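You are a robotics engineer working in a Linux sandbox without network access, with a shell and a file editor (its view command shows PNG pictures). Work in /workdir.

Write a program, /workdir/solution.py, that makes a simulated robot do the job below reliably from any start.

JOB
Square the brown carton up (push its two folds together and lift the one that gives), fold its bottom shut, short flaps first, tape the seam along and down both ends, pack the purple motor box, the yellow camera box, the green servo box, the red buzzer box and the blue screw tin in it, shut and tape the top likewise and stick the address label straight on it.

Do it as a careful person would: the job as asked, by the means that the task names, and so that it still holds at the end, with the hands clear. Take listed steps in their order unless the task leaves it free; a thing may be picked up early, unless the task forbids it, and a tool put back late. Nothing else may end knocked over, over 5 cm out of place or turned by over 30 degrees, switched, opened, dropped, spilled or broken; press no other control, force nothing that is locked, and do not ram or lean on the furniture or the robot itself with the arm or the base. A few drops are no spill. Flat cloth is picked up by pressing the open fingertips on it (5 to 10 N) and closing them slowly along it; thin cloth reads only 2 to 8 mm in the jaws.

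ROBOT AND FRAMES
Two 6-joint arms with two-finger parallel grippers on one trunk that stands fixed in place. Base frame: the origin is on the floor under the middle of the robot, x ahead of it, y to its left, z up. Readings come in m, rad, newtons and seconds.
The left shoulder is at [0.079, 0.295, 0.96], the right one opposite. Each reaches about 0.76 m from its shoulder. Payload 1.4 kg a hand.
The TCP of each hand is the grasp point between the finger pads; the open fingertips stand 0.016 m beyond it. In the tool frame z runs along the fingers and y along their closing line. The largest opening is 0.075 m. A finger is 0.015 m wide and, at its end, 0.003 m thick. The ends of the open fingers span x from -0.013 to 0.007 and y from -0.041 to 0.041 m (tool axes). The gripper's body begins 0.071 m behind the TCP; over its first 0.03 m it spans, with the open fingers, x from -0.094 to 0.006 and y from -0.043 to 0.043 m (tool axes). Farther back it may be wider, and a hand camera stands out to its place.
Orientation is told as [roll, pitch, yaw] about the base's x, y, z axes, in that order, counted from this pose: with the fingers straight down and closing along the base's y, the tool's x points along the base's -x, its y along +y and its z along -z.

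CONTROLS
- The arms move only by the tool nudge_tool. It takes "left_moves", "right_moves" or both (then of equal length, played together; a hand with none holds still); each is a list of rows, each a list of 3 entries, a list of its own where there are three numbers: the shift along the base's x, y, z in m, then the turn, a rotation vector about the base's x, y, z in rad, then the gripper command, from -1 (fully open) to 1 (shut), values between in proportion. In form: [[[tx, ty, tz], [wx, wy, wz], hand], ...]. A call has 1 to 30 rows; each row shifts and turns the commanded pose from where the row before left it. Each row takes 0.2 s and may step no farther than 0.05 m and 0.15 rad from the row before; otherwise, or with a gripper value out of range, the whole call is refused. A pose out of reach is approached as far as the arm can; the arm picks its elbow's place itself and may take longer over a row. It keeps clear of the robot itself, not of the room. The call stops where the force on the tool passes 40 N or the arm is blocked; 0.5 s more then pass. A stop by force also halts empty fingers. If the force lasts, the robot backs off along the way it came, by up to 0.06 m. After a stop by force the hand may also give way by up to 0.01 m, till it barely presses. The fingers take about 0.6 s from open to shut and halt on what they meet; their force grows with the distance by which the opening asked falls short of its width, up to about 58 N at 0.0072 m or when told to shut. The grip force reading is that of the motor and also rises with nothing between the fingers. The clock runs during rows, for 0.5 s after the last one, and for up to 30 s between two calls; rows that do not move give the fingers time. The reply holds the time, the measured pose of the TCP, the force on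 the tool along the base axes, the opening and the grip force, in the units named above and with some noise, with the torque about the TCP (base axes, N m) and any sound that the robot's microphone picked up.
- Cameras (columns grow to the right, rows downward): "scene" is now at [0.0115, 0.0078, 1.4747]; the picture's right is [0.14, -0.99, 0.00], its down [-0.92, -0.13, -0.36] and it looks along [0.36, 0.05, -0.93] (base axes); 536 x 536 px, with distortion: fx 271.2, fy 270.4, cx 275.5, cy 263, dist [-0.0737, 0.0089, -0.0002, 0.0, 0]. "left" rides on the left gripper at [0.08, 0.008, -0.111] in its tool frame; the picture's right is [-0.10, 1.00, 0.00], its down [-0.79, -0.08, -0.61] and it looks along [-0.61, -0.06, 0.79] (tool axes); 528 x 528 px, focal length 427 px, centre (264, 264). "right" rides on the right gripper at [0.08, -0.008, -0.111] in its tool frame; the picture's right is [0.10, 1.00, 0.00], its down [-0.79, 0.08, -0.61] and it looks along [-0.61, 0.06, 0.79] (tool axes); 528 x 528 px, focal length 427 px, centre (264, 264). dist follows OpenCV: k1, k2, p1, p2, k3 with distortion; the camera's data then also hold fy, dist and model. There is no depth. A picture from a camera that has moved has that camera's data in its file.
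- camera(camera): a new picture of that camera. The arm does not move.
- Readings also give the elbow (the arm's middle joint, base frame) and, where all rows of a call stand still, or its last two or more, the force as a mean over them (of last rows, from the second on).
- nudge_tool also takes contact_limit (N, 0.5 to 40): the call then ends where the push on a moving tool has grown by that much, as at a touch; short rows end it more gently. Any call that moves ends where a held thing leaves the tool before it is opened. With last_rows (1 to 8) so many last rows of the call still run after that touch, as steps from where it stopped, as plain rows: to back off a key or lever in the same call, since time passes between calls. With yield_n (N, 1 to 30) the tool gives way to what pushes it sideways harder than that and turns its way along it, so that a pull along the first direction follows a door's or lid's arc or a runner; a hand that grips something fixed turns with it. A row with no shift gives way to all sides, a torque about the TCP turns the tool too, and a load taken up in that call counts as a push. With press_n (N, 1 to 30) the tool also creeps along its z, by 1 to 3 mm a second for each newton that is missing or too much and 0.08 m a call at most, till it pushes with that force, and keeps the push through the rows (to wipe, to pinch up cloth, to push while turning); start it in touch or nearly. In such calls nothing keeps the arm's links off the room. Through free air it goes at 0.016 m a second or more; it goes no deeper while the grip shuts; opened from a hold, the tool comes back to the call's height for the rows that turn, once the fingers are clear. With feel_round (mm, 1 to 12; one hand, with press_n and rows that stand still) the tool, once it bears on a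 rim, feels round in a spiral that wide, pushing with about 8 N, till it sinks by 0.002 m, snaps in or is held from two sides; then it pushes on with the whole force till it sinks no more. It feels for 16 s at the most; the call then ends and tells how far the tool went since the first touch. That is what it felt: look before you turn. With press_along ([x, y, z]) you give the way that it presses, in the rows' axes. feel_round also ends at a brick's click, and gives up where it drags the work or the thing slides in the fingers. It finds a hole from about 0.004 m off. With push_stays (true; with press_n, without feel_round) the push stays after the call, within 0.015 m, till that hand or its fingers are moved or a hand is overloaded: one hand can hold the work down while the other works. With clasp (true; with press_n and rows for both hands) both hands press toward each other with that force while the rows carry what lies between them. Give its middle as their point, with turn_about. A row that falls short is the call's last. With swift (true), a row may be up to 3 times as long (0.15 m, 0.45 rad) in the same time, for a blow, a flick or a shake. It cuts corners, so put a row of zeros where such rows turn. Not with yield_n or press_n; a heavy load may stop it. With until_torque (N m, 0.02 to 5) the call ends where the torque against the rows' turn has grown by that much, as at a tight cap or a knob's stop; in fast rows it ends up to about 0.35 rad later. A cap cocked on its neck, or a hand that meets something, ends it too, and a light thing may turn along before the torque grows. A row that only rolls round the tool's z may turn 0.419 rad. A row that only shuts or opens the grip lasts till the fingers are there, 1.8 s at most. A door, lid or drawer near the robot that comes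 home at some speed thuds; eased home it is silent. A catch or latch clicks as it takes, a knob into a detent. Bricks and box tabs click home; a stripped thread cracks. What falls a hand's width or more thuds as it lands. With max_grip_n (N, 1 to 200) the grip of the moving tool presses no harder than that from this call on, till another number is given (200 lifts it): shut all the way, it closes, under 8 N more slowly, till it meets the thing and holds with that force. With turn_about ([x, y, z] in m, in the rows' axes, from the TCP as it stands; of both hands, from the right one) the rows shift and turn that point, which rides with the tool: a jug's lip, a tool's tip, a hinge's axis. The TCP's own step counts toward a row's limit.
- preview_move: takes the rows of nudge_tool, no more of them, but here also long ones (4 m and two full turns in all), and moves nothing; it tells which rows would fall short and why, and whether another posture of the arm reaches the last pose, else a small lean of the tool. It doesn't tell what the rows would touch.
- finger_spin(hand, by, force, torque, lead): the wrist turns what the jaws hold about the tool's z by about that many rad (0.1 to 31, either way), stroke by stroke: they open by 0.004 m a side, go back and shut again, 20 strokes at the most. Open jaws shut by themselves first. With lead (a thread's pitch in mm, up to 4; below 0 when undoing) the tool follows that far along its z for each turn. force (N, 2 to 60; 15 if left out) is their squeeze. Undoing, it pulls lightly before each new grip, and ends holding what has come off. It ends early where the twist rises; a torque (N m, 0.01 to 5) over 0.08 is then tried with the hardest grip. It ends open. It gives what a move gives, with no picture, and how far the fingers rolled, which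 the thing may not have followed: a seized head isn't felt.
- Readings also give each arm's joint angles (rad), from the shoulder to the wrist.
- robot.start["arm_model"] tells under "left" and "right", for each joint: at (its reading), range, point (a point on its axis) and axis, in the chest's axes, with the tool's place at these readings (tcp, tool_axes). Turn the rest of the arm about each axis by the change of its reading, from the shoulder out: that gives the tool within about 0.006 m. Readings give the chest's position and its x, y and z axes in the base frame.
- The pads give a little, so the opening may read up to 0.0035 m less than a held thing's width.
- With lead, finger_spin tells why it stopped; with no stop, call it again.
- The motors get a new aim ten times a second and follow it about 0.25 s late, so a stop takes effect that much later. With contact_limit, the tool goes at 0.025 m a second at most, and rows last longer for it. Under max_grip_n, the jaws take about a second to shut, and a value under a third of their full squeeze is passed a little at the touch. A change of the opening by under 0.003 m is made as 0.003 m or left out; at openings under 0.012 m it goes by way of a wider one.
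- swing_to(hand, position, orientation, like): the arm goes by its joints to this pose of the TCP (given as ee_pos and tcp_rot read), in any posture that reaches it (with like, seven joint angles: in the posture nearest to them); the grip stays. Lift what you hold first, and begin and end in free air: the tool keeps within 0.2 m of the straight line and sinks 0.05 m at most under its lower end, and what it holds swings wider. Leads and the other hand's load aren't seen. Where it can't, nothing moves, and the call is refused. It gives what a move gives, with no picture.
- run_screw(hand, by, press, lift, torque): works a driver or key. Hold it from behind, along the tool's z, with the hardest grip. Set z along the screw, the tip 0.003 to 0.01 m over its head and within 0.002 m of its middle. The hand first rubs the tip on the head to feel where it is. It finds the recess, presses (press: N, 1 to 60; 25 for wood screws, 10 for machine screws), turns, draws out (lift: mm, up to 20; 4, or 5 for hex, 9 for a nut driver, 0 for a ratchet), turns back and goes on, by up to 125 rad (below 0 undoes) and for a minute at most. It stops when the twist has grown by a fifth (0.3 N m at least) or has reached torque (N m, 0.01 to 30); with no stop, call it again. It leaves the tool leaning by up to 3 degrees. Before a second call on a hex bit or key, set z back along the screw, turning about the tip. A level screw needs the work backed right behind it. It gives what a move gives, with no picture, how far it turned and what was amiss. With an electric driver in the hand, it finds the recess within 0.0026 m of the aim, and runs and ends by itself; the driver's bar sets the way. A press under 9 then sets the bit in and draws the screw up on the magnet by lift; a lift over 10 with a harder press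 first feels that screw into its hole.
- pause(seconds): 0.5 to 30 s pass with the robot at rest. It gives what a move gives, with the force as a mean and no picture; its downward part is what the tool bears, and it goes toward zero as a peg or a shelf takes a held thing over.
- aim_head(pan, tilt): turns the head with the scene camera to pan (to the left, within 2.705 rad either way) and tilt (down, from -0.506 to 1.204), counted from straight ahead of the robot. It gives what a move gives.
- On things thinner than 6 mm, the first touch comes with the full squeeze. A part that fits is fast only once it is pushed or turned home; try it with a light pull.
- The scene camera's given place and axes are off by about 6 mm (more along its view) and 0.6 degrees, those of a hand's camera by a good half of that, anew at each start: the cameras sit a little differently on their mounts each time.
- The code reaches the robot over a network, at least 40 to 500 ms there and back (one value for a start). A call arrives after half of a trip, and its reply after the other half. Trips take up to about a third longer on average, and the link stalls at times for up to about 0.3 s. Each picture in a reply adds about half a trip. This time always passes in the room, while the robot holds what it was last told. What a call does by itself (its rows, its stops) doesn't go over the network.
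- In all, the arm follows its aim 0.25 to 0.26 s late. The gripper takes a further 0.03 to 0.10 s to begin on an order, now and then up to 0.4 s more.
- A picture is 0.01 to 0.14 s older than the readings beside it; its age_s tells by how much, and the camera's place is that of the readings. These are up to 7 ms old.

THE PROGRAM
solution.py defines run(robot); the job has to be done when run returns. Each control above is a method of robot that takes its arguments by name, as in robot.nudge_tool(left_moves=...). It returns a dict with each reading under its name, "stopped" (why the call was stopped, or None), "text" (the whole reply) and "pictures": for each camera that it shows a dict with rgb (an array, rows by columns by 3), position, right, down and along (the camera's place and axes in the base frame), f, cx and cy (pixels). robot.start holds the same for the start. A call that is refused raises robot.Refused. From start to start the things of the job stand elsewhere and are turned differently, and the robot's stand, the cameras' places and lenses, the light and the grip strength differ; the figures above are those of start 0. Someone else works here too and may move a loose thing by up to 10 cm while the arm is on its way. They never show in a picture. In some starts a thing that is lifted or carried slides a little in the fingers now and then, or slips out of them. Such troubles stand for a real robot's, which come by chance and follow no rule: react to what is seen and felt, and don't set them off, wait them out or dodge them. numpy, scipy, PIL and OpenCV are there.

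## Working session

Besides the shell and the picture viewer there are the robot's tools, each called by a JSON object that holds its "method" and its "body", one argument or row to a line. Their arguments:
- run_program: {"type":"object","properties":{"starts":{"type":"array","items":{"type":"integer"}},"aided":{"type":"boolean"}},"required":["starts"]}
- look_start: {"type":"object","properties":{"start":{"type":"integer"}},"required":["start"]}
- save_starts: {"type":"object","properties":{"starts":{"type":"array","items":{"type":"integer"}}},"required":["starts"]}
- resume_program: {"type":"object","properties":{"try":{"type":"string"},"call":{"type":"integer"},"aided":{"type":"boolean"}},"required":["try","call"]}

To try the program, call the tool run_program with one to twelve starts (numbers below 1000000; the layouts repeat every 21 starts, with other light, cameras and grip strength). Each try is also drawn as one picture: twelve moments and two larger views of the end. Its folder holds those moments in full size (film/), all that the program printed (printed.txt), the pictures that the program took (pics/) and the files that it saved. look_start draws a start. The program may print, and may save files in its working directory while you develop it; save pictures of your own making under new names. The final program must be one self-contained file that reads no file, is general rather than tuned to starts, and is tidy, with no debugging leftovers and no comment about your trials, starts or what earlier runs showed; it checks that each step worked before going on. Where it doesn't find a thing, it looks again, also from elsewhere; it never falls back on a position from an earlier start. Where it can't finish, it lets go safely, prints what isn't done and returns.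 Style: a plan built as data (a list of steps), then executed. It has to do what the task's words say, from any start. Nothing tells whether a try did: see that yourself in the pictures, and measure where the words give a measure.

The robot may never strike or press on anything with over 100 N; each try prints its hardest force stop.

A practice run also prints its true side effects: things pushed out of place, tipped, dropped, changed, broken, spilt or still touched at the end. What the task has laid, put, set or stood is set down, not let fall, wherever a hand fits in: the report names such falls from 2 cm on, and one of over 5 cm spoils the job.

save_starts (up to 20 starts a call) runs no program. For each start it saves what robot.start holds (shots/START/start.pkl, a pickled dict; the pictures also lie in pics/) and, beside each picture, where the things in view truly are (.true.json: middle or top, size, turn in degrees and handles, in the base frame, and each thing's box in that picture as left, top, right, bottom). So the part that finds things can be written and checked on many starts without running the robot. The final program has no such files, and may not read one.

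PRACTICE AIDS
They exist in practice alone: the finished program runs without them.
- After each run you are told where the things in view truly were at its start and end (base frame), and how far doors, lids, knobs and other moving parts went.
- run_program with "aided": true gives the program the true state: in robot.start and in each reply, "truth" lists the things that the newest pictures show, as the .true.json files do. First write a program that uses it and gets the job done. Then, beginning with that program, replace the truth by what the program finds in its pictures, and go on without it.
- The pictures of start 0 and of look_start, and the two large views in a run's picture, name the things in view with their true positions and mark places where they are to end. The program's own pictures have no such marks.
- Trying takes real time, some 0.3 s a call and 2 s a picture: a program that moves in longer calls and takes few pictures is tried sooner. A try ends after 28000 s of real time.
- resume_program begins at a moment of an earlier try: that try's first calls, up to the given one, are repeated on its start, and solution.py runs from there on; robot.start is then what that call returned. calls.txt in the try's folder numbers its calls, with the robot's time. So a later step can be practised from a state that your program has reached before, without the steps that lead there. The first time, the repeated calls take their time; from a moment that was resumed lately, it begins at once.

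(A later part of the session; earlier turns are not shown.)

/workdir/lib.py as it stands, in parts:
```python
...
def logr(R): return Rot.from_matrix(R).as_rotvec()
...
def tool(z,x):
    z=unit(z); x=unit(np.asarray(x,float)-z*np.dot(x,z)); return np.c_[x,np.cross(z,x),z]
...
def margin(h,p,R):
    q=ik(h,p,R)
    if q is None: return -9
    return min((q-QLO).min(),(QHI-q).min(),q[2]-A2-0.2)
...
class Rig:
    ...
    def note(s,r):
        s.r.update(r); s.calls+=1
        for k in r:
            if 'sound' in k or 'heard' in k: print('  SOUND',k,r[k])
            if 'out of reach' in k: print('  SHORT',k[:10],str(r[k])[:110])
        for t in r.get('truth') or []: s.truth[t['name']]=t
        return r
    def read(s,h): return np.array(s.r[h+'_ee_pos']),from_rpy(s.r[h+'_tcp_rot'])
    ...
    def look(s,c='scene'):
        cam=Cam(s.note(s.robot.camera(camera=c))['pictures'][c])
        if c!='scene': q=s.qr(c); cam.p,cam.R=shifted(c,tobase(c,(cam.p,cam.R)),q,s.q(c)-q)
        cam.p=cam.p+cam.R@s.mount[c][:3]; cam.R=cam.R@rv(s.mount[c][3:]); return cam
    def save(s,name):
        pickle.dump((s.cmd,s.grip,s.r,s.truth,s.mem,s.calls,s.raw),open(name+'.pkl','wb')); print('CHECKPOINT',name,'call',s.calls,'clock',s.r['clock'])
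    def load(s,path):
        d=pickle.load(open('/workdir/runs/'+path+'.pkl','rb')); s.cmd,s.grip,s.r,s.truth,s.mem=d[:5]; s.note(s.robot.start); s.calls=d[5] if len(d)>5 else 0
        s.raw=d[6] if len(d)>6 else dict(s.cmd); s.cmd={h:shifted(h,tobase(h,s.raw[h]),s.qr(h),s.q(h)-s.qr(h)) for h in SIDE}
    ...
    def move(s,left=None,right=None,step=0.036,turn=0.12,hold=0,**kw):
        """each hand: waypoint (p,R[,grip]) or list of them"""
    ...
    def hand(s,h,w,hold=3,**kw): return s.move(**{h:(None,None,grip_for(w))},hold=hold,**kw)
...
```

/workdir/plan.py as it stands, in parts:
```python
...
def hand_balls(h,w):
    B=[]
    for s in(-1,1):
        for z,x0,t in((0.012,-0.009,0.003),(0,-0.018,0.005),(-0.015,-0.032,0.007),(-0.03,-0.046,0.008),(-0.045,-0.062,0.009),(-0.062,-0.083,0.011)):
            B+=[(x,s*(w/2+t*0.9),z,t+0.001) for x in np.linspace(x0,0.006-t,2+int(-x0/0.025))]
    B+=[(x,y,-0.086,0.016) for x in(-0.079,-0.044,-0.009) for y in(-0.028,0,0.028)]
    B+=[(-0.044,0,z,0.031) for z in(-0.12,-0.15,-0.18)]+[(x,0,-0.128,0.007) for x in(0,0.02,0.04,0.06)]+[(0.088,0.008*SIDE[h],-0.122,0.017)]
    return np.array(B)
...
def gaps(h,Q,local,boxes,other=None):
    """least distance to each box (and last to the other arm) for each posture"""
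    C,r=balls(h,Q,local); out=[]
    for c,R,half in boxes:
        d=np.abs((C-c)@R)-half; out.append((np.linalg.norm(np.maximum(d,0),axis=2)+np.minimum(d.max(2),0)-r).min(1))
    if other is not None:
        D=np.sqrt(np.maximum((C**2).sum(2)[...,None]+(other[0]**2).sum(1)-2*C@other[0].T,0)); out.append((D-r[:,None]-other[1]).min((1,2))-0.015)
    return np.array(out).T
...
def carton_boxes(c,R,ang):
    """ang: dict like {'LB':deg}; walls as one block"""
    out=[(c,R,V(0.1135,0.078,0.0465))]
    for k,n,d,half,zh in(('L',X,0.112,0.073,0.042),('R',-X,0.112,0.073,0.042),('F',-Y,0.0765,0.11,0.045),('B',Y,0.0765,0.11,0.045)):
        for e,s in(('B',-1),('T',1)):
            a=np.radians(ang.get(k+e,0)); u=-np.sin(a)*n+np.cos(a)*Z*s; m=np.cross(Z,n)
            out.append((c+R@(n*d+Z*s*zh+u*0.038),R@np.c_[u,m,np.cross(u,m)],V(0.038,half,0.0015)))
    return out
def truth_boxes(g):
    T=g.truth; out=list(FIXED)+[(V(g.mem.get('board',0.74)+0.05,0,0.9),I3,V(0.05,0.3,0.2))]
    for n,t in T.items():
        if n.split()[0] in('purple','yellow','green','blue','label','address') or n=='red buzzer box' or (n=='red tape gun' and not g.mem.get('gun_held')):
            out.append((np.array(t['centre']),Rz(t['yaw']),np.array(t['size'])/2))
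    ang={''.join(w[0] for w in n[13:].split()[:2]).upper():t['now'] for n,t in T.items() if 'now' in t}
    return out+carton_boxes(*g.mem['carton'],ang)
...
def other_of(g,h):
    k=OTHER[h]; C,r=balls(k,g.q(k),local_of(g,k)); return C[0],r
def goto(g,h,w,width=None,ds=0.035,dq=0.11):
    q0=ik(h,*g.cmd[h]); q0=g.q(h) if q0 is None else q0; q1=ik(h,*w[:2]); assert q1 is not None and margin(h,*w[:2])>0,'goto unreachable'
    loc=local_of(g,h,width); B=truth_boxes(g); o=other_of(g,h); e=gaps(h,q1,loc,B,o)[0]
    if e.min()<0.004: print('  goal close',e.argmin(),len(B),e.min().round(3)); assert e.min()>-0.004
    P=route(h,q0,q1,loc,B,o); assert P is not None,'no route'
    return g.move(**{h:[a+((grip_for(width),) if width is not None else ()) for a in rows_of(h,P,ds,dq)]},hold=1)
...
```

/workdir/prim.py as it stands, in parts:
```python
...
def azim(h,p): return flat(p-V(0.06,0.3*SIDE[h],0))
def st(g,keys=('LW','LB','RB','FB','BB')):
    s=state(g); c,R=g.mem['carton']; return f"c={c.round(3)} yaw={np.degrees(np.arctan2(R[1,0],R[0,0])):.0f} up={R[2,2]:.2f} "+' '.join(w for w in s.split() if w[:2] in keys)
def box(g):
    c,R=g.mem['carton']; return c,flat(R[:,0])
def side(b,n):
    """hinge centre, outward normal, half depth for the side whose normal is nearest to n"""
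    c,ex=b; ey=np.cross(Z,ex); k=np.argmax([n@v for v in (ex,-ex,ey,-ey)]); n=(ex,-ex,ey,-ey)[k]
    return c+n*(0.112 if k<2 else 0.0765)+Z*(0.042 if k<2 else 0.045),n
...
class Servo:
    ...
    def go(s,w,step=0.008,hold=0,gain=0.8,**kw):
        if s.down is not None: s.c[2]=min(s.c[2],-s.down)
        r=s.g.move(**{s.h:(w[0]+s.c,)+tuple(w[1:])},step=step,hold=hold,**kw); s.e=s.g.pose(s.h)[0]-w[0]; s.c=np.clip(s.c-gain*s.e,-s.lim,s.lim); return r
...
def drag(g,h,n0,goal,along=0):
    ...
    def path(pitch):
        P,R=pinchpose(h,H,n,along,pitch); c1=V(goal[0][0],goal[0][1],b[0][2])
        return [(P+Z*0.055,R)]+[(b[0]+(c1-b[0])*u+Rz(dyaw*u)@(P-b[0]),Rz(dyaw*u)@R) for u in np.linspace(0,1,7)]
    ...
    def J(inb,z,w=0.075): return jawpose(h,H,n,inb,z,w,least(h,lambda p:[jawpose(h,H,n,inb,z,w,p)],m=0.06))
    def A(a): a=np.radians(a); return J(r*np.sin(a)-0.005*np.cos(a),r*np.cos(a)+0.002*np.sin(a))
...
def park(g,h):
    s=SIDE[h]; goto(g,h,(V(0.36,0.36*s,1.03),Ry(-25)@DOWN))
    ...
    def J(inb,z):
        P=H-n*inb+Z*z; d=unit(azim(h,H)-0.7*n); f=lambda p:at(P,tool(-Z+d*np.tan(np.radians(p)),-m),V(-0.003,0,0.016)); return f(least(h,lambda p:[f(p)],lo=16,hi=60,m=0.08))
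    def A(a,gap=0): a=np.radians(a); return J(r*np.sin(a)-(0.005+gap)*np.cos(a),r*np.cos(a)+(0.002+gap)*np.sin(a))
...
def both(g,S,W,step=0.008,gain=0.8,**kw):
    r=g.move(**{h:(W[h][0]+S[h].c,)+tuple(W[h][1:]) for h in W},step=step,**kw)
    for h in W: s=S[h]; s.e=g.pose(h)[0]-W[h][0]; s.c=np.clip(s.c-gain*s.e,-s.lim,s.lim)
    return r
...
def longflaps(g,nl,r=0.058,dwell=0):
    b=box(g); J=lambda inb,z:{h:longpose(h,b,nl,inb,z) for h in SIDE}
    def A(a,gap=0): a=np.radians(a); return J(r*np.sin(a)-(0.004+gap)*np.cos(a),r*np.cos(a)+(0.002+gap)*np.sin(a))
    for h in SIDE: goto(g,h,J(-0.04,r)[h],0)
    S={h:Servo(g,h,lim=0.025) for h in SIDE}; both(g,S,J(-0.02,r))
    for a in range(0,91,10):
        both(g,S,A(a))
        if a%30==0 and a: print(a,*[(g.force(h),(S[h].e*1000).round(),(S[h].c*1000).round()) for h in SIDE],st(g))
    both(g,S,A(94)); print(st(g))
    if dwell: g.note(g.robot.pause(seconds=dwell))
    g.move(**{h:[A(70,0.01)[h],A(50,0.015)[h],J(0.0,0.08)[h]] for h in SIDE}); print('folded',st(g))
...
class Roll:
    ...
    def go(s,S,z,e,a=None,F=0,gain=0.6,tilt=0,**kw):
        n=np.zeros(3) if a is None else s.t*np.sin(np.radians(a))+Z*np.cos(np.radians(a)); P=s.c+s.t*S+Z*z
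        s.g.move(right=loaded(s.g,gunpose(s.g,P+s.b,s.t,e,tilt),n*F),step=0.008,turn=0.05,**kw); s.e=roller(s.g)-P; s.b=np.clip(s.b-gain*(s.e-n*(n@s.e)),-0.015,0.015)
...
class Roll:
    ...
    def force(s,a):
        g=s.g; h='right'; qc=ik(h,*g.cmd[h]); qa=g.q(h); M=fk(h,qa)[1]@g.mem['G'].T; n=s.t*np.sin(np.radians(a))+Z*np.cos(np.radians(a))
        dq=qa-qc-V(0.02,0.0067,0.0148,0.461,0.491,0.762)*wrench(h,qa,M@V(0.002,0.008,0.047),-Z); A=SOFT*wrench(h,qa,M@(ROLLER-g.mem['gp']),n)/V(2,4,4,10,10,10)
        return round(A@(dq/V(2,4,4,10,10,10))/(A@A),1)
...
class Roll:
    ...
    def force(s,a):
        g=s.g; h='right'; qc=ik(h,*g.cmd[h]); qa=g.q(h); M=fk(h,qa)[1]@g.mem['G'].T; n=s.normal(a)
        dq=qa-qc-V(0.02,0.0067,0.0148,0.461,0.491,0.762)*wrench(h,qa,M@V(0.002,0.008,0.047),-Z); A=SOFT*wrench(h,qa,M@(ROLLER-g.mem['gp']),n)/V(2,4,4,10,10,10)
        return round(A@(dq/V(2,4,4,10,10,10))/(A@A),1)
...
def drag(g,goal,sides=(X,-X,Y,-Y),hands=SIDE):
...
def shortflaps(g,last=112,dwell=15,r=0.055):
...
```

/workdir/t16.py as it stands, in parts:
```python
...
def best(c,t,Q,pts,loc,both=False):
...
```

{"method": "resume_program", "body": {
  "try": "076_start4",
  "call": 350,
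  "aided": true
}}

```text
start 4: the program ran to its end; ended at 551 s after 51 calls; force stops 4, the hardest at 43 N; side effects: pc carton back is still touched; pc carton back top is still touched; pc carton front top is still touched; picture: runs/077_start4/film.png
truly, at the start (base frame, m): brown carton middle [0.453, 0.122, 0.742], turned -90.0 degrees; purple motor box middle [0.457, 0.342, 0.764], turned 11.0 degrees; brown carton inside top [0.414, 0.122, 0.818], turned -90.0 degrees; yellow camera box middle [0.638, -0.199, 0.758], turned -35.0 degrees; green servo box middle [0.503, -0.2, 0.757], turned -158.0 degrees; red buzzer box middle [0.374, 0.324, 0.753], turned 97.0 degrees; blue screw tin middle [0.631, -0.108, 0.756], turned -2.0 degrees; address label middle [0.608, 0.371, 0.815], turned -114.0 degrees; brown carton left bottom flap middle [0.373, 0.157, 0.748], turned to 0.0 degrees (shut 90.0, open 0.0); brown carton front bottom flap middle [0.37, 0.122, 0.742], turned to 0.0 degrees (shut 90.0, open 0.0); brown carton left wall middle [0.453, 0.157, 0.748], turned to 2.0 degrees (shut 90.0, open 0.0); brown carton left top flap middle [0.533, 0.158, 0.748], turned to 0.0 degrees (shut 90.0, open 0.0); red tape gun middle [0.534, -0.318, 0.769], turned 3.0 degrees; brown carton front top flap middle [0.537, 0.122, 0.742], turned to 0.0 degrees (shut 90.0, open 0.0); brown carton back bottom flap middle [0.37, -0.028, 0.751], turned to 0.0 degrees (shut 90.0, open 0.0); brown carton back wall middle [0.454, -0.028, 0.751], turned to 178.0 degrees (shut 90.0, open 0.0)
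truly, at the end (base frame, m): brown carton middle [0.448, -0.075, 0.855], turned 162.0 degrees; purple motor box middle [0.457, 0.342, 0.764], turned 11.0 degrees; yellow camera box middle [0.638, -0.199, 0.758], turned -35.0 degrees; green servo box middle [0.503, -0.2, 0.757], turned -158.0 degrees; red buzzer box middle [0.374, 0.324, 0.753], turned 97.0 degrees; blue screw tin middle [0.631, -0.108, 0.756], turned -2.0 degrees; address label middle [0.608, 0.371, 0.815], turned -114.0 degrees; brown carton front top flap middle [0.449, -0.074, 0.939], turned to 1.3 degrees (shut 90.0, open 0.0); brown carton back top flap middle [0.496, 0.07, 0.939], turned to 1.6 degrees (shut 90.0, open 0.0); brown carton back wall middle [0.495, 0.072, 0.856], turned to 90.1 degrees (shut 90.0, open 0.0); brown carton right top flap middle [0.4, 0.021, 0.91], turned to 71.2 degrees (shut 90.0, open 0.0); brown carton left top flap middle [0.544, -0.025, 0.907], turned to 72.7 degrees (shut 90.0, open 0.0); brown carton right wall middle [0.365, 0.033, 0.857], turned to 89.9 degrees (shut 90.0, open 0.0); brown carton left bottom flap middle [0.541, -0.024, 0.812], turned to 89.7 degrees (shut 90.0, open 0.0); brown carton left wall middle [0.578, -0.035, 0.854], turned to 89.9 degrees (shut 90.0, open 0.0); red tape gun middle [0.479, -0.358, 0.769], turned 75.0 degrees
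truly, parts that move: brown carton left bottom flap turns from 90 (shut) to 0 (open) degrees: 0 at the start, 0 to 90 on the way, 89.7 at the end; brown carton front bottom flap turns from 90 (shut) to 0 (open) degrees: 0 at the start, 0 to 90.2 on the way, 90 at the end; brown carton left wall turns from 90 (shut) to 0 (open) degrees: 2 at the start, 2 to 89.9 on the way, 89.9 at the end; brown carton left top flap turns from 90 (shut) to 0 (open) degrees: 0 at the start, 0 to 121.3 on the way, 72.7 at the end; brown carton front top flap turns from 90 (shut) to 0 (open) degrees: 0 at the start, -0.6 to 9.3 on the way, 1.3 at the end; brown carton back bottom flap turns from 90 (shut) to 0 (open) degrees: 0 at the start, 0 to 90.3 on the way, 90 at the end; brown carton back wall turns from 90 (shut) to 0 (open) degrees: 178 at the start, 90.1 to 178 on the way, 90.1 at the end; brown carton back top flap turns from 90 (shut) to 0 (open) degrees: 1.4 at the start, 0.3 to 8.7 on the way, 1.6 at the end
c=[0.471 0.016 0.788] yaw=-78 up=1.00 LT=121 RT=119 BT=0 FT=-0 -> c=[0.47  0.018 0.788] yaw=-78 up=1.00 RT=71 LT=73 BT=0 FT=-0
drag 0.26 left (array([-1., -0., -0.]), 1, -20)
  SHORT left hand  row 2 (row 2: the arm can't take that pose from this posture; short by 0.014 m and 0.0 rad)
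dragged c=[0.465 0.001 0.787] yaw=-17 up=1.00 LB=90 BB=90
CHECKPOINT a call 380 clock 513.5
30 (array([11.1, 14.2,  8.5]), array([ 4., 15., -4.]), array([ -5., -25.,   9.])) (array([ -9.2, -15.2,   6. ]), array([ -7., -13.,  -5.]), array([ 9., 21., -8.])) c=[0.465 0.004 0.787] yaw=-16 up=1.00 FT=9 BT=8 RT=72 LT=73
60 (array([13.7, 22.5, 12.9]), array([ 4., 35., -3.]), array([-18., -25.,  12.])) (array([-11.1, -27.9,  21.8]), array([-13., -31.,   2.]), array([25., 25., -5.])) c=[0.465 0.004 0.787] yaw=-16 up=1.00 BT=9 FT=9 RT=72 LT=73
  STOPPED stopped in row 2 (right hand): the force on the tool passed its limit at 41 N (the readings are
  STOPPED stopped in row 12 (left hand): the force on the tool passed its limit at 43 N (the readings are
  STOPPED stopped in row 11 (right hand): the force on the tool passed its limit at 42 N (the readings ar
90 (array([-6.4,  7.1,  1.5]), array([ 3., 55., -1.]), array([-25., -25.,   5.])) (array([ 1.2, -4.6,  5.7]), array([-25., -50.,   0.]), array([25., 25.,  0.])) c=[0.462 0.003 0.787] yaw=-17 up=1.00 FT=6 BT=8 RT=71 LT=73
  STOPPED stopped in row 10 (right hand): the force on the tool passed its limit at 42 N (the readings ar
c=[0.462 0.003 0.787] yaw=-17 up=1.00 FT=6 BT=8 RT=71 LT=73
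folded c=[ 0.471 -0.001  0.856] yaw=-18 up=1.00 FT=1 BT=2 RT=71 LT=73
```

```bash
cd /workdir
python - <<'E'
s=open('/workdir/prim.py').read()
s=s.replace("""        both(g,S,A(a))
        if a%30==0 and a: print(a,*[(g.force(h),(S[h].e*1000).round(),(S[h].c*1000).round()) for h in SIDE],st(g))
    both(g,S,A(94))""","""        both(g,S,A(a))
        if a in(20,30,40,60): print(a,*[(g.force(h),(S[h].e*1000).round(),(S[h].c*1000).round()) for h in SIDE],st(g))
        if max(np.linalg.norm(S[h].e) for h in SIDE)>0.02: print('jam'); g.move(**J(-0.04,r)); return
    both(g,S,A(94))""")
open('/workdir/prim.py','w').write(s)
E
cat > solution.py <<'E'
import sys; sys.path.insert(0,'/workdir')
from prim import *
import prim
K=('LT','RT','FT','BT')
def run(robot):
    g=Rig(robot); g.load('076_start4/a'); st(g); shortflaps(g,123,20)
    park(g,'right'); park(g,drag(g,(V(0.46,0.0,0),Rz(163)@X),sides=(X,-X))); g.save('a')
    s0=prim.st; prim.st=lambda g:s0(g,K)
    longflaps(g,Y,dwell=10); g.save('b')
E
```

```text
(no output)
```

{"method": "resume_program", "body": {
  "try": "076_start4",
  "call": 350,
  "aided": true
}}

```text
start 4: the program ran to its end; ended at 550 s after 52 calls; force stops 0; side effects: none; picture: runs/078_start4/film.png
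truly, at the start (base frame, m): brown carton middle [0.453, 0.122, 0.742], turned -90.0 degrees; purple motor box middle [0.457, 0.342, 0.764], turned 11.0 degrees; brown carton inside top [0.414, 0.122, 0.818], turned -90.0 degrees; yellow camera box middle [0.638, -0.199, 0.758], turned -35.0 degrees; green servo box middle [0.503, -0.2, 0.757], turned -158.0 degrees; red buzzer box middle [0.374, 0.324, 0.753], turned 97.0 degrees; blue screw tin middle [0.631, -0.108, 0.756], turned -2.0 degrees; address label middle [0.608, 0.371, 0.815], turned -114.0 degrees; brown carton left bottom flap middle [0.373, 0.157, 0.748], turned to 0.0 degrees (shut 90.0, open 0.0); brown carton front bottom flap middle [0.37, 0.122, 0.742], turned to 0.0 degrees (shut 90.0, open 0.0); brown carton left wall middle [0.453, 0.157, 0.748], turned to 2.0 degrees (shut 90.0, open 0.0); brown carton left top flap middle [0.533, 0.158, 0.748], turned to 0.0 degrees (shut 90.0, open 0.0); red tape gun middle [0.534, -0.318, 0.769], turned 3.0 degrees; brown carton front top flap middle [0.537, 0.122, 0.742], turned to 0.0 degrees (shut 90.0, open 0.0); brown carton back bottom flap middle [0.37, -0.028, 0.751], turned to 0.0 degrees (shut 90.0, open 0.0); brown carton back wall middle [0.454, -0.028, 0.751], turned to 178.0 degrees (shut 90.0, open 0.0)
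truly, at the end (base frame, m): brown carton middle [0.442, -0.066, 0.787], turned 162.0 degrees; purple motor box middle [0.457, 0.342, 0.764], turned 11.0 degrees; yellow camera box middle [0.638, -0.199, 0.758], turned -35.0 degrees; green servo box middle [0.503, -0.2, 0.757], turned -158.0 degrees; red buzzer box middle [0.374, 0.324, 0.753], turned 97.0 degrees; blue screw tin middle [0.631, -0.108, 0.756], turned -2.0 degrees; address label middle [0.608, 0.371, 0.815], turned -114.0 degrees; brown carton back top flap middle [0.479, 0.051, 0.856], turned to 52.9 degrees (shut 90.0, open 0.0); brown carton front top flap middle [0.451, -0.037, 0.856], turned to 52.9 degrees (shut 90.0, open 0.0); brown carton back wall middle [0.489, 0.08, 0.787], turned to 90.1 degrees (shut 90.0, open 0.0); brown carton right top flap middle [0.395, 0.03, 0.831], turned to 87.2 degrees (shut 90.0, open 0.0); brown carton left top flap middle [0.535, -0.016, 0.831], turned to 87.2 degrees (shut 90.0, open 0.0); brown carton back bottom flap middle [0.477, 0.044, 0.742], turned to 90.0 degrees (shut 90.0, open 0.0); brown carton right wall middle [0.359, 0.041, 0.787], turned to 89.9 degrees (shut 90.0, open 0.0); brown carton left bottom flap middle [0.535, -0.016, 0.745], turned to 89.7 degrees (shut 90.0, open 0.0); red tape gun middle [0.479, -0.358, 0.769], turned 75.0 degrees
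truly, parts that move: brown carton left bottom flap turns from 90 (shut) to 0 (open) degrees: 0 at the start, 0 to 89.9 on the way, 89.7 at the end; brown carton front bottom flap turns from 90 (shut) to 0 (open) degrees: 0 at the start, 0 to 90.1 on the way, 90.1 at the end; brown carton left wall turns from 90 (shut) to 0 (open) degrees: 2 at the start, 2 to 87.4 on the way, 87.4 at the end; brown carton left top flap turns from 90 (shut) to 0 (open) degrees: 0 at the start, 0 to 135.8 on the way, 87.2 at the end; brown carton front top flap turns from 90 (shut) to 0 (open) degrees: 0 at the start, -0.6 to 90.3 on the way, 52.9 at the end; brown carton back bottom flap turns from 90 (shut) to 0 (open) degrees: 0 at the start, 0 to 90.2 on the way, 90 at the end; brown carton back wall turns from 90 (shut) to 0 (open) degrees: 178 at the start, 90.1 to 178 on the way, 90.1 at the end; brown carton right top flap turns from 90 (shut) to 0 (open) degrees: 0 at the start, 0 to 136.4 on the way, 87.2 at the end
c=[0.472 0.016 0.788] yaw=-78 up=1.00 RT=136 FT=-0 BT=0 -> c=[0.472 0.017 0.787] yaw=-78 up=1.00 RT=82 LT=82 BT=0 FT=-0
drag 0.26 left (array([-1., -0., -0.]), 1, -20)
  SHORT left hand  row 2 (row 2: the arm can't take that pose from this posture; short by 0.018 m and 0.0 rad)
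dragged c=[0.463 0.002 0.787] yaw=-17 up=1.00 FB=90 LB=90 BB=90
CHECKPOINT a call 380 clock 519.3
20 (array([-7.3,  9. , -0.9]), array([ 2.,  8., -1.]), array([  1., -15.,   4.])) (array([-7. , -9.1,  2.4]), array([-2., -6., -2.]), array([  3.,   8., -14.])) c=[0.464 0.004 0.787] yaw=-17 up=1.00 FT=10 BT=10 RT=83 LT=82
30 (array([-5.1, 10.8,  1.6]), array([ 2.,  5., -0.]), array([ -1., -19.,   5.])) (array([ -6.9, -10.4,   4. ]), array([-3., -4., -1.]), array([  5.,  11., -13.])) c=[0.464 0.004 0.787] yaw=-18 up=1.00 FT=22 BT=23 RT=84 LT=83
40 (array([3.4, 6.9, 2. ]), array([ 1.,  2., -0.]), array([ -2., -20.,   5.])) (array([-6.4, -9.4,  2.6]), array([-3., -2., -1.]), array([  8.,  13., -12.])) c=[0.464 0.004 0.787] yaw=-18 up=1.00 FT=35 BT=37 RT=86 LT=86
60 (array([8.2, 3.9, 2.7]), array([-1., -1.,  0.]), array([ -1., -18.,   7.])) (array([-7.4, -8.3,  3.3]), array([-1.,  1.,  1.]), array([ 10.,  12., -12.])) c=[0.464 0.004 0.787] yaw=-18 up=1.00 FT=58 BT=60 RT=88 LT=88
c=[0.464 0.004 0.788] yaw=-18 up=1.00 FT=90 BT=90 RT=90
folded c=[0.466 0.007 0.787] yaw=-18 up=1.00 BT=53 FT=53 RT=87 LT=87
CHECKPOINT b call 402 clock 550.1
```

```bash
cd /workdir
cat >> prim.py <<'E'
K4=('LT','RT','FT','BT')
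def endtip(b,h,a,face,lean,gap=0,r=0.055):
    H,n=side(b,Y*SIDE[h]); m=np.cross(n,Z); m=m*np.sign(m@X); a=np.radians(a); u=-n*np.sin(a)+Z*np.cos(a); o=n*np.cos(a)+Z*np.sin(a)
    return at(H+u*r+o*face*(0.0015+gap),tool(-Z-n*np.tan(np.radians(lean))+m*0.15,n),V(-0.013 if face>0 else 0.006,0,0.016))
def flare(g,last=-70):
    b=box(g); A=lambda a,gap=0,r=0.055:{h:endtip(b,h,a,-1,30,gap,r) for h in SIDE}
    for h in SIDE: goto(g,h,A(0,0.022,0.09)[h],0)
    S={h:Servo(g,h) for h in SIDE}; both(g,S,A(0,0.022))
    for a in np.linspace(10,last,6): both(g,S,A(a))
    s=st(g,K4); g.move(**{h:[A(a)[h] for a in(-50,-30)]+[A(-20,0,0.10)[h]] for h in SIDE},step=0.015); print(s,'->',st(g,K4))
def shortflaps(g,first=-40,last=128,dwell=20):
    b=box(g); A=lambda a,gap=0,r=0.055:{h:endtip(b,h,a,1,np.interp(a,[0,100],[50,29]),gap,r) for h in SIDE}
    for h in SIDE: goto(g,h,A(first,0.03,0.07)[h],0)
    S={h:Servo(g,h,lim=0.025) for h in SIDE}; both(g,S,A(first,0.015))
    for i,a in enumerate(np.linspace(first,last,13)):
        both(g,S,A(a))
        if i%3==0 and i: print(round(a),*[(g.force(h),(S[h].e*1000).round(),(S[h].c*1000).round()) for h in SIDE],st(g,K4)[-28:])
    g.note(g.robot.pause(seconds=dwell)); s=st(g,K4)
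    g.move(**{h:[A(a)[h] for a in(100,80,60,40)]+[A(20,0.01,0.07)[h]] for h in SIDE},step=0.015); print(s,'->',st(g,K4))
def item_boxes(g,skip):
    t=g.truth.pop(skip); B=truth_boxes(g); g.truth[skip]=t; return B
def pack(g,h,name,s,l,leans):
    st(g); t=g.truth[name]; c=np.array(t['centre']); size=np.array(t['size']); B=item_boxes(g,name); oth=other_of(g,h)
    cc,ex=box(g); ey=ex*np.sign(ex[1]); el=np.cross(ey,Z); fw=-ey*SIDE[h]; floor=TABLE+0.0065
    yaws=range(0,360,15) if 'tin' in name else t['yaw']+np.array([0,90,180,270]) if size[0]-size[1]<0.005 else t['yaw']+np.array([90,270])
    depth,width=size[1],size[0]; P=c*V(1,1,0)+Z*(TABLE+max(size[2]-0.012,0.020)); best=(-9,)
    for yaw in yaws:
        f=Rz(yaw)@X
        for pitch in range(0,56,5):
            R=tool(-Z+f*np.tan(np.radians(pitch)),-f); W=[(P,R),(P+Z*0.05,R)]; m=min(margin(h,*w) for w in W)
            if m<0.05: continue
            gp=gaps(h,[ik(h,*w) for w in W],hand_balls(h,width+0.016),B[1:],oth).min(); lean=np.clip(pitch,*leans)
            sc=min(m,0.2)+10*min(gp,0.012)-0.004*abs(pitch-lean)-0.001*abs(pitch-np.mean(leans))
            if sc>best[0]: best=(sc,R,f,pitch,lean,gp,m)
    sc,R,f,pitch,lean,gp,m=best; print(name,'pitch',pitch,'lean',lean,'gap %.3f margin %.2f'%(gp,m))
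    R2=rv(np.cross(-Z,el)*np.radians(7)*l/0.027)@tool(-Z+fw*np.tan(np.radians(lean)),-fw)
    foot=c*V(1,1,0)+Z*TABLE+f*depth/2*np.sign(pitch-lean); goal=cc*V(1,1,0)+ey*s+el*l+Z*(floor+0.004+abs(l)*0.1)+fw*depth/2*np.sign(pitch-lean); P2=goal+R2@R.T@(P-foot)
    goto(g,h,(P+Z*0.05,R),width+0.022); sv=Servo(g,h); sv.go((P+Z*0.035,R),step=0.02); sv.go((P,R),step=0.015); g.hand(h,0,max_grip_n=20); print(' open',g.r[h+'_opening'],(sv.e*1000).round())
    del g.truth[name]; g.mem['load']={h:np.array([np.r_[R.T@(c-P),0.03]])}; g.move(**{h:(P+Z*0.07,R)},step=0.025)
    up=Z*(TABLE+0.175-goal[2])-el*l*0.6
    Ru=next(r for r in(rv(np.cross(azim(h,P2),Z)*np.radians(k))@R2 for k in range(0,40,4)) if margin(h,P2+up,r)>0.08)
    down=[(P2+up*u,rv(logr(Ru@R2.T)*max(0,(u-0.5)*2))@R2) for u in(1,0.75,0.5,0.25,0.1,0)]
    print(' place',[round(margin(h,*w),2) for w in down],[round(float(gaps(h,ik(h,*w),hand_balls(h,width+0.008),carton_boxes(*g.mem['carton'],{k:v for k,v in g.mem['ang'].items()})[1:]).min()),3) for w in down])
    goto(g,h,down[0]); sv=Servo(g,h)
    for w in down[1:]: sv.go(w,step=0.015)
    g.hand(h,width+0.010); g.mem['load']={}; g.move(**{h:[(p+sv.c,r) for p,r in down[::-1]]},step=0.025); g.look(h); t=g.truth.get(name)
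    if t: d=np.array(t['centre'])-cc; print(' at',V(d@ey,d@el).round(3),'z',t['centre'][2],'tilt',t['tilt'],st(g,K4))
E
cat > solution.py <<'E'
import sys; sys.path.insert(0,'/workdir')
from prim import *
def run(robot):
    g=Rig(robot); g.load('076_start4/a'); st(g); flare(g); park(g,'left'); park(g,'right'); st(g)
    g.mem['ang']={''.join(w[0] for w in n[13:].split()[:2]).upper():t['now'] for n,t in g.truth.items() if 'now' in t}; g.save('a')
    pack(g,'right','blue screw tin',0.087,0,(36,50)); park(g,'right')
    pack(g,'left','red buzzer box',-0.068,0,(25,40)); park(g,'left'); g.save('b')
    pack(g,'right','yellow camera box',-0.014,0.027,(5,12))
    pack(g,'right','green servo box',0.030,0.027,(12,25)); park(g,'right')
    pack(g,'left','purple motor box',-0.005,-0.028,(5,15)); park(g,'left'); g.save('c')
    shortflaps(g); g.save('d')
E
```

```text
(no output)
```

{"method": "resume_program", "body": {
  "try": "076_start4",
  "call": 350,
  "aided": true
}}

```text
start 4: the program crashed; ended at 564 s after 67 calls; force stops 0; side effects: none; picture: runs/079_start4/film.png
truly, at the start (base frame, m): brown carton middle [0.453, 0.122, 0.742], turned -90.0 degrees; purple motor box middle [0.457, 0.342, 0.764], turned 11.0 degrees; brown carton inside top [0.414, 0.122, 0.818], turned -90.0 degrees; yellow camera box middle [0.638, -0.199, 0.758], turned -35.0 degrees; green servo box middle [0.503, -0.2, 0.757], turned -158.0 degrees; red buzzer box middle [0.374, 0.324, 0.753], turned 97.0 degrees; blue screw tin middle [0.631, -0.108, 0.756], turned -2.0 degrees; address label middle [0.608, 0.371, 0.815], turned -114.0 degrees; brown carton left bottom flap middle [0.373, 0.157, 0.748], turned to 0.0 degrees (shut 90.0, open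 0.0); brown carton front bottom flap middle [0.37, 0.122, 0.742], turned to 0.0 degrees (shut 90.0, open 0.0); brown carton left wall middle [0.453, 0.157, 0.748], turned to 2.0 degrees (shut 90.0, open 0.0); brown carton left top flap middle [0.533, 0.158, 0.748], turned to 0.0 degrees (shut 90.0, open 0.0); red tape gun middle [0.534, -0.318, 0.769], turned 3.0 degrees; brown carton front top flap middle [0.537, 0.122, 0.742], turned to 0.0 degrees (shut 90.0, open 0.0); brown carton back bottom flap middle [0.37, -0.028, 0.751], turned to 0.0 degrees (shut 90.0, open 0.0); brown carton back wall middle [0.454, -0.028, 0.751], turned to 178.0 degrees (shut 90.0, open 0.0)
truly, at the end (base frame, m): brown carton middle [0.393, 0.004, 0.787], turned 100.0 degrees; purple motor box middle [0.457, 0.342, 0.764], turned 11.0 degrees; brown carton inside top [0.468, 0.018, 0.748], turned 100.0 degrees; yellow camera box middle [0.495, 0.015, 0.762], turned 9.0 degrees; green servo box middle [0.503, -0.2, 0.757], turned -158.0 degrees; red buzzer box middle [0.478, -0.043, 0.76], turned 11.0 degrees; blue screw tin middle [0.453, 0.108, 0.763], turned 24.0 degrees; address label middle [0.608, 0.371, 0.815], turned -114.0 degrees; brown carton back top flap middle [0.542, 0.037, 0.871], turned to 1.4 degrees (shut 90.0, open 0.0); brown carton front top flap middle [0.393, 0.004, 0.871], turned to -0.0 degrees (shut 90.0, open 0.0); brown carton left top flap middle [0.492, -0.108, 0.862], turned to -30.6 degrees (shut 90.0, open 0.0); brown carton right top flap middle [0.444, 0.149, 0.863], turned to -28.6 degrees (shut 90.0, open 0.0); brown carton back wall middle [0.543, 0.037, 0.787], turned to 92.6 degrees (shut 90.0, open 0.0); brown carton left wall middle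 [0.487, -0.089, 0.787], turned to 87.4 degrees (shut 90.0, open 0.0); brown carton right wall middle [0.448, 0.131, 0.787], turned to 87.4 degrees (shut 90.0, open 0.0); brown carton back bottom flap middle [0.505, 0.031, 0.742], turned to 90.1 degrees (shut 90.0, open 0.0)
truly, parts that move: brown carton left bottom flap turns from 90 (shut) to 0 (open) degrees: 0 at the start, 0 to 89.9 on the way, 89.9 at the end; brown carton front bottom flap turns from 90 (shut) to 0 (open) degrees: 0 at the start, 0 to 0 on the way, 0 at the end; brown carton left wall turns from 90 (shut) to 0 (open) degrees: 2 at the start, 2 to 87.4 on the way, 87.4 at the end; brown carton left top flap turns from 90 (shut) to 0 (open) degrees: 0 at the start, -65.7 to 1.1 on the way, -30.6 at the end; brown carton front top flap turns from 90 (shut) to 0 (open) degrees: 0 at the start, 0 to 0 on the way, -0 at the end; brown carton back bottom flap turns from 90 (shut) to 0 (open) degrees: 0 at the start, 0 to 90.2 on the way, 90.1 at the end; brown carton back wall turns from 90 (shut) to 0 (open) degrees: 178 at the start, 92.6 to 178 on the way, 92.6 at the end; brown carton right top flap turns from 90 (shut) to 0 (open) degrees: 0 at the start, -60.9 to 0 on the way, -28.6 at the end
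c=[0.469 0.019 0.787] yaw=-79 up=1.00 RT=-61 LT=-66 BT=1 FT=-0 -> c=[0.469 0.02  0.787] yaw=-79 up=1.00 RT=-29 LT=-31 BT=1 FT=-0
CHECKPOINT a call 366 clock 477.2
blue screw tin pitch 45 lean 45 gap 0.008 margin 0.27
 open 0.043 [ 1. -0.  4.]
 place [np.float64(0.36), np.float64(0.53), np.float64(0.64), np.float64(0.71), np.float64(0.74), np.float64(0.75)] [0.043, 0.032, 0.013, 0.006, 0.007, 0.005]
 at [0.089 0.001] z 0.763 tilt 0 c=[0.468 0.021 0.787] yaw=-79 up=1.00 RT=-29 BT=1 FT=-0 LT=-31
red buzzer box pitch 30 lean 30 gap 0.034 margin 0.50
 open 0.051 [-2. -0. -1.]
 place [np.float64(0.28), np.float64(0.49), np.float64(0.62), np.float64(0.71), np.float64(0.74), np.float64(0.76)] [0.039, 0.029, 0.021, 0.017, 0.01, 0.005]
 at [-0.065 -0.002] z 0.76 tilt 0 c=[0.468 0.021 0.787] yaw=-79 up=1.00 LT=-31 BT=1 FT=-0 RT=-29
CHECKPOINT b call 400 clock 536.7
yellow camera box pitch 30 lean 12 gap 0.013 margin 0.21
 open 0.0418 [ 1. -0.  4.]
 place [np.float64(0.29), np.float64(0.37), np.float64(0.41), np.float64(0.49), np.float64(0.52), np.float64(0.53)] [0.042, 0.026, 0.02, 0.015, 0.013, 0.005]
 at [-0.011  0.026] z 0.762 tilt 0 c=[0.468 0.021 0.787] yaw=-79 up=1.00 BT=1 FT=-0 LT=-31 RT=-29
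green servo box pitch 15 lean 15 gap -0.023 margin 0.32
  goal close 15 22 -0.012
Traceback (most recent call last):
  File "solution.py", line 9, in run
    pack(g,'right','green servo box',0.030,0.027,(12,25)); park(g,'right')
    ~~~~^^^^^^^^^^^^^^^^^^^^^^^^^^^^^^^^^^^^^^^^^^^^^^^^^
  File "/workdir/prim.py", line 311, in pack
    goto(g,h,(P+Z*0.05,R),width+0.022); sv=Servo(g,h); sv.go((P+Z*0.035,R),step=0.02); sv.go((P,R),step=0.015); g.hand(h,0,max_grip_n=20); print(' open',g.r[h+'_opening'],(sv.e*1000).round())
    ~~~~^^^^^^^^^^^^^^^^^^^^^^^^^^^^^^
  File "/workdir/plan.py", line 95, in goto
    if e.min()<0.004: print('  goal close',e.argmin(),len(B),e.min().round(3)); assert e.min()>-0.004
                                                                                       ^^^^^^^^^^^^^^
AssertionError
```

```bash
cd /workdir
sed -i "s/ if size\[0\]-size\[1\]<0.005 else t\['yaw'\]+np.array(\[90,270\])/ if 'red' not in name else t['yaw']+np.array([90,270])/" prim.py
python - <<'E'
s=open('/workdir/prim.py').read()
s=s.replace("""        f=Rz(yaw)@X
        for pitch""","""        f=Rz(yaw)@X; depth,width=size[:2] if (yaw-t['yaw'])%180<1 or (yaw-t['yaw'])%180>179 else size[1::-1]
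        for pitch""").replace("best=(sc,R,f,pitch,lean,gp,m)","best=(sc,R,f,pitch,lean,gp,m,depth,width)").replace("sc,R,f,pitch,lean,gp,m=best","sc,R,f,pitch,lean,gp,m,depth,width=best")
s=s.replace("[round(margin(h,*w),2) for w in down],[round(","min(round(float(margin(h,*w)),2) for w in down),[round(")
open('/workdir/prim.py','w').write(s)
E
cat > solution.py <<'E'
import sys; sys.path.insert(0,'/workdir')
from prim import *
import prim
def run(robot):
    g=Rig(robot); g.load('079_start4/b')
    pack(g,'right','yellow camera box',-0.014,0.027,(5,12))
    pack(g,'right','green servo box',0.040,0.027,(18,25)); park(g,'right')
    pack(g,'left','purple motor box',-0.005,-0.028,(5,15)); park(g,'left'); g.save('c')
    shortflaps(g,-35); park(g,'right'); park(g,drag(g,(V(0.46,0.0,0),Rz(163)@X),sides=(X,-X))); g.save('d')
    s0=prim.st; prim.st=lambda g:s0(g,K4)
    longflaps(g,Y,dwell=10); g.save('e')
E
```

```text
(no output)
```

{"method": "resume_program", "body": {
  "try": "079_start4",
  "call": 400,
  "aided": true
}}

```text
start 4: the program ran to its end; ended at 707 s after 98 calls; force stops 1, the hardest at 48 N; side effects: none; picture: runs/080_start4/film.png
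truly, at the start (base frame, m): brown carton middle [0.453, 0.122, 0.742], turned -90.0 degrees; purple motor box middle [0.457, 0.342, 0.764], turned 11.0 degrees; brown carton inside top [0.414, 0.122, 0.818], turned -90.0 degrees; yellow camera box middle [0.638, -0.199, 0.758], turned -35.0 degrees; green servo box middle [0.503, -0.2, 0.757], turned -158.0 degrees; red buzzer box middle [0.374, 0.324, 0.753], turned 97.0 degrees; blue screw tin middle [0.631, -0.108, 0.756], turned -2.0 degrees; address label middle [0.608, 0.371, 0.815], turned -114.0 degrees; brown carton left bottom flap middle [0.373, 0.157, 0.748], turned to 0.0 degrees (shut 90.0, open 0.0); brown carton front bottom flap middle [0.37, 0.122, 0.742], turned to 0.0 degrees (shut 90.0, open 0.0); brown carton left wall middle [0.453, 0.157, 0.748], turned to 2.0 degrees (shut 90.0, open 0.0); brown carton left top flap middle [0.533, 0.158, 0.748], turned to 0.0 degrees (shut 90.0, open 0.0); red tape gun middle [0.534, -0.318, 0.769], turned 3.0 degrees; brown carton front top flap middle [0.537, 0.122, 0.742], turned to 0.0 degrees (shut 90.0, open 0.0); brown carton back bottom flap middle [0.37, -0.028, 0.751], turned to 0.0 degrees (shut 90.0, open 0.0); brown carton back wall middle [0.454, -0.028, 0.751], turned to 178.0 degrees (shut 90.0, open 0.0)
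truly, at the end (base frame, m): brown carton middle [0.443, -0.063, 0.787], turned 162.0 degrees; purple motor box middle [0.46, -0.013, 0.767], turned -17.0 degrees; yellow camera box middle [0.488, 0.044, 0.762], turned 69.0 degrees; green servo box middle [0.523, -0.24, 0.757], turned -140.0 degrees; red buzzer box middle [0.535, 0.002, 0.76], turned 70.0 degrees; blue screw tin middle [0.632, -0.101, 0.756], turned -14.0 degrees; address label middle [0.608, 0.371, 0.815], turned -114.0 degrees; brown carton back top flap middle [0.484, 0.069, 0.868], turned to 22.8 degrees (shut 90.0, open 0.0); brown carton front top flap middle [0.446, -0.056, 0.87], turned to 12.6 degrees (shut 90.0, open 0.0); brown carton back wall middle [0.489, 0.083, 0.787], turned to 90.6 degrees (shut 90.0, open 0.0); brown carton left top flap middle [0.536, -0.013, 0.834], turned to 82.6 degrees (shut 90.0, open 0.0); brown carton right top flap middle [0.396, 0.033, 0.83], turned to 88.6 degrees (shut 90.0, open 0.0); brown carton front bottom flap middle [0.455, -0.027, 0.742], turned to 90.0 degrees (shut 90.0, open 0.0); brown carton back bottom flap middle [0.477, 0.047, 0.742], turned to 90.0 degrees (shut 90.0, open 0.0); brown carton left wall middle [0.573, -0.024, 0.787], turned to 89.4 degrees (shut 90.0, open 0.0); brown carton right wall middle [0.36, 0.044, 0.787], turned to 89.4 degrees (shut 90.0, open 0.0)
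truly, parts that move: brown carton left bottom flap turns from 90 (shut) to 0 (open) degrees: 0 at the start, 0 to 89.9 on the way, 89.7 at the end; brown carton front bottom flap turns from 90 (shut) to 0 (open) degrees: 0 at the start, 0 to 90.2 on the way, 90 at the end; brown carton left wall turns from 90 (shut) to 0 (open) degrees: 2 at the start, 2 to 89.4 on the way, 89.4 at the end; brown carton left top flap turns from 90 (shut) to 0 (open) degrees: 0 at the start, -65.7 to 136.5 on the way, 82.6 at the end; brown carton front top flap turns from 90 (shut) to 0 (open) degrees: 0 at the start, -0.5 to 32.6 on the way, 12.6 at the end; brown carton back bottom flap turns from 90 (shut) to 0 (open) degrees: 0 at the start, 0 to 90.2 on the way, 90 at the end; brown carton back wall turns from 90 (shut) to 0 (open) degrees: 178 at the start, 90.6 to 178 on the way, 90.6 at the end; brown carton right top flap turns from 90 (shut) to 0 (open) degrees: 0 at the start, -60.9 to 146.3 on the way, 88.6 at the end
ean 20 gap -0.024 margin 0.28
  goal close 15 22 -0.003
  STOPPED stopped in row 5 (right hand): the force on the tool passed its limit at 48 N (the readings are
 open 0.0643 [58. 25. 49.]
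  STOPPED stopped in row 4 (right hand): the held thing left the tool; the commanded pose is now the meas
 place 0.3 [0.035, 0.021, 0.016, 0.01, 0.008, 0.007]
 at [-0.267  0.005] z 0.757 tilt 0 c=[0.46  0.017 0.787] yaw=-93 up=1.00 BT=1 RT=-29 FT=0 LT=-31
purple motor box pitch 10 lean 10 gap 0.032 margin 0.83
 open 0.0449 [-1.  0. -0.]
 place 0.11 [0.045, 0.028, 0.022, 0.016, 0.013, 0.011]
 at [-0.004 -0.024] z 0.768 tilt 0 c=[0.46  0.017 0.787] yaw=-93 up=1.00 FT=0 BT=1 LT=-31 RT=-29
CHECKPOINT c call 450 clock 618.1
6 (array([5.7, 2.1, 0. ]), array([ 0.,  3., -1.]), array([ 1., -5.,  6.])) (array([-5.2, -3.1,  0.6]), array([ 0., -1.,  2.]), array([5., 2., 6.])) up=1.00 RT=-4 LT=1 FT=0 BT=1
46 (array([-6.2,  3.9,  2.6]), array([-0.,  2.,  3.]), array([ 1., -7.,  4.])) (array([-4.5, -4.7,  3.5]), array([1., 0., 2.]), array([3., 1., 2.])) p=1.00 LT=45 RT=40 FT=0 BT=1
87 (array([-5.3,  3.5,  5.2]), array([ 1., -3.,  0.]), array([ 0., -4.,  1.])) (array([-5.2, -4.5,  4.7]), array([2., 2., 1.]), array([ 1., -2., -0.])) p=1.00 LT=98 RT=98 BT=0 FT=0
128 (array([-0.4, -1.6,  4.6]), array([ 0.,  0., -1.]), array([-5.,  5., -1.])) (array([-0.8,  3.7,  6. ]), array([1., 5., 2.]), array([ -2., -13.,  -5.])) aw=-93 up=1.00 RT=146 LT=136
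c=[0.461 0.017 0.787] yaw=-93 up=1.00 RT=146 LT=136 -> c=[0.461 0.016 0.787] yaw=-93 up=1.00 LT=83 RT=89 FT=0 BT=0
drag 0.26 left (array([-1., -0., -0.]), 1, -20)
  SHORT left hand  row 2 (row 2: the arm can't take that pose from this posture; short by 0.01 m and 0.0 rad)
dragged c=[ 0.464 -0.002  0.787] yaw=-18 up=1.00 LW=87 FB=90
CHECKPOINT d call 486 clock 693.2
20 (array([-4.8,  8.3, -2.4]), array([ 5.,  5., -4.]), array([ -1., -13.,   3.])) (array([-7.5, -9.6,  2.8]), array([-4., -6., -2.]), array([8., 8., 6.])) c=[0.465 0.001 0.787] yaw=-18 up=1.00 BT=14 FT=9 RT=89 LT=83
30 (array([11.5,  4.8,  2.8]), array([ 1.,  7., -5.]), array([ -2., -18.,   7.])) (array([ -8.5, -10.8,   5.2]), array([-5., -4., -1.]), array([12., 11.,  7.])) c=[0.464 0.003 0.787] yaw=-18 up=1.00 BT=26 FT=19 RT=89 LT=84
40 (array([-5.3,  7.5,  1.6]), array([20., -7.,  1.]), array([-18., -13.,   6.])) (array([-6.3, -9.2,  3. ]), array([ 1., -1., -1.]), array([11., 11.,  8.])) c=[0.472 0.002 0.787] yaw=-21 up=1.00 BT=52 FT=33 RT=89 LT=87
jam
CHECKPOINT e call 498 clock 706.6
```

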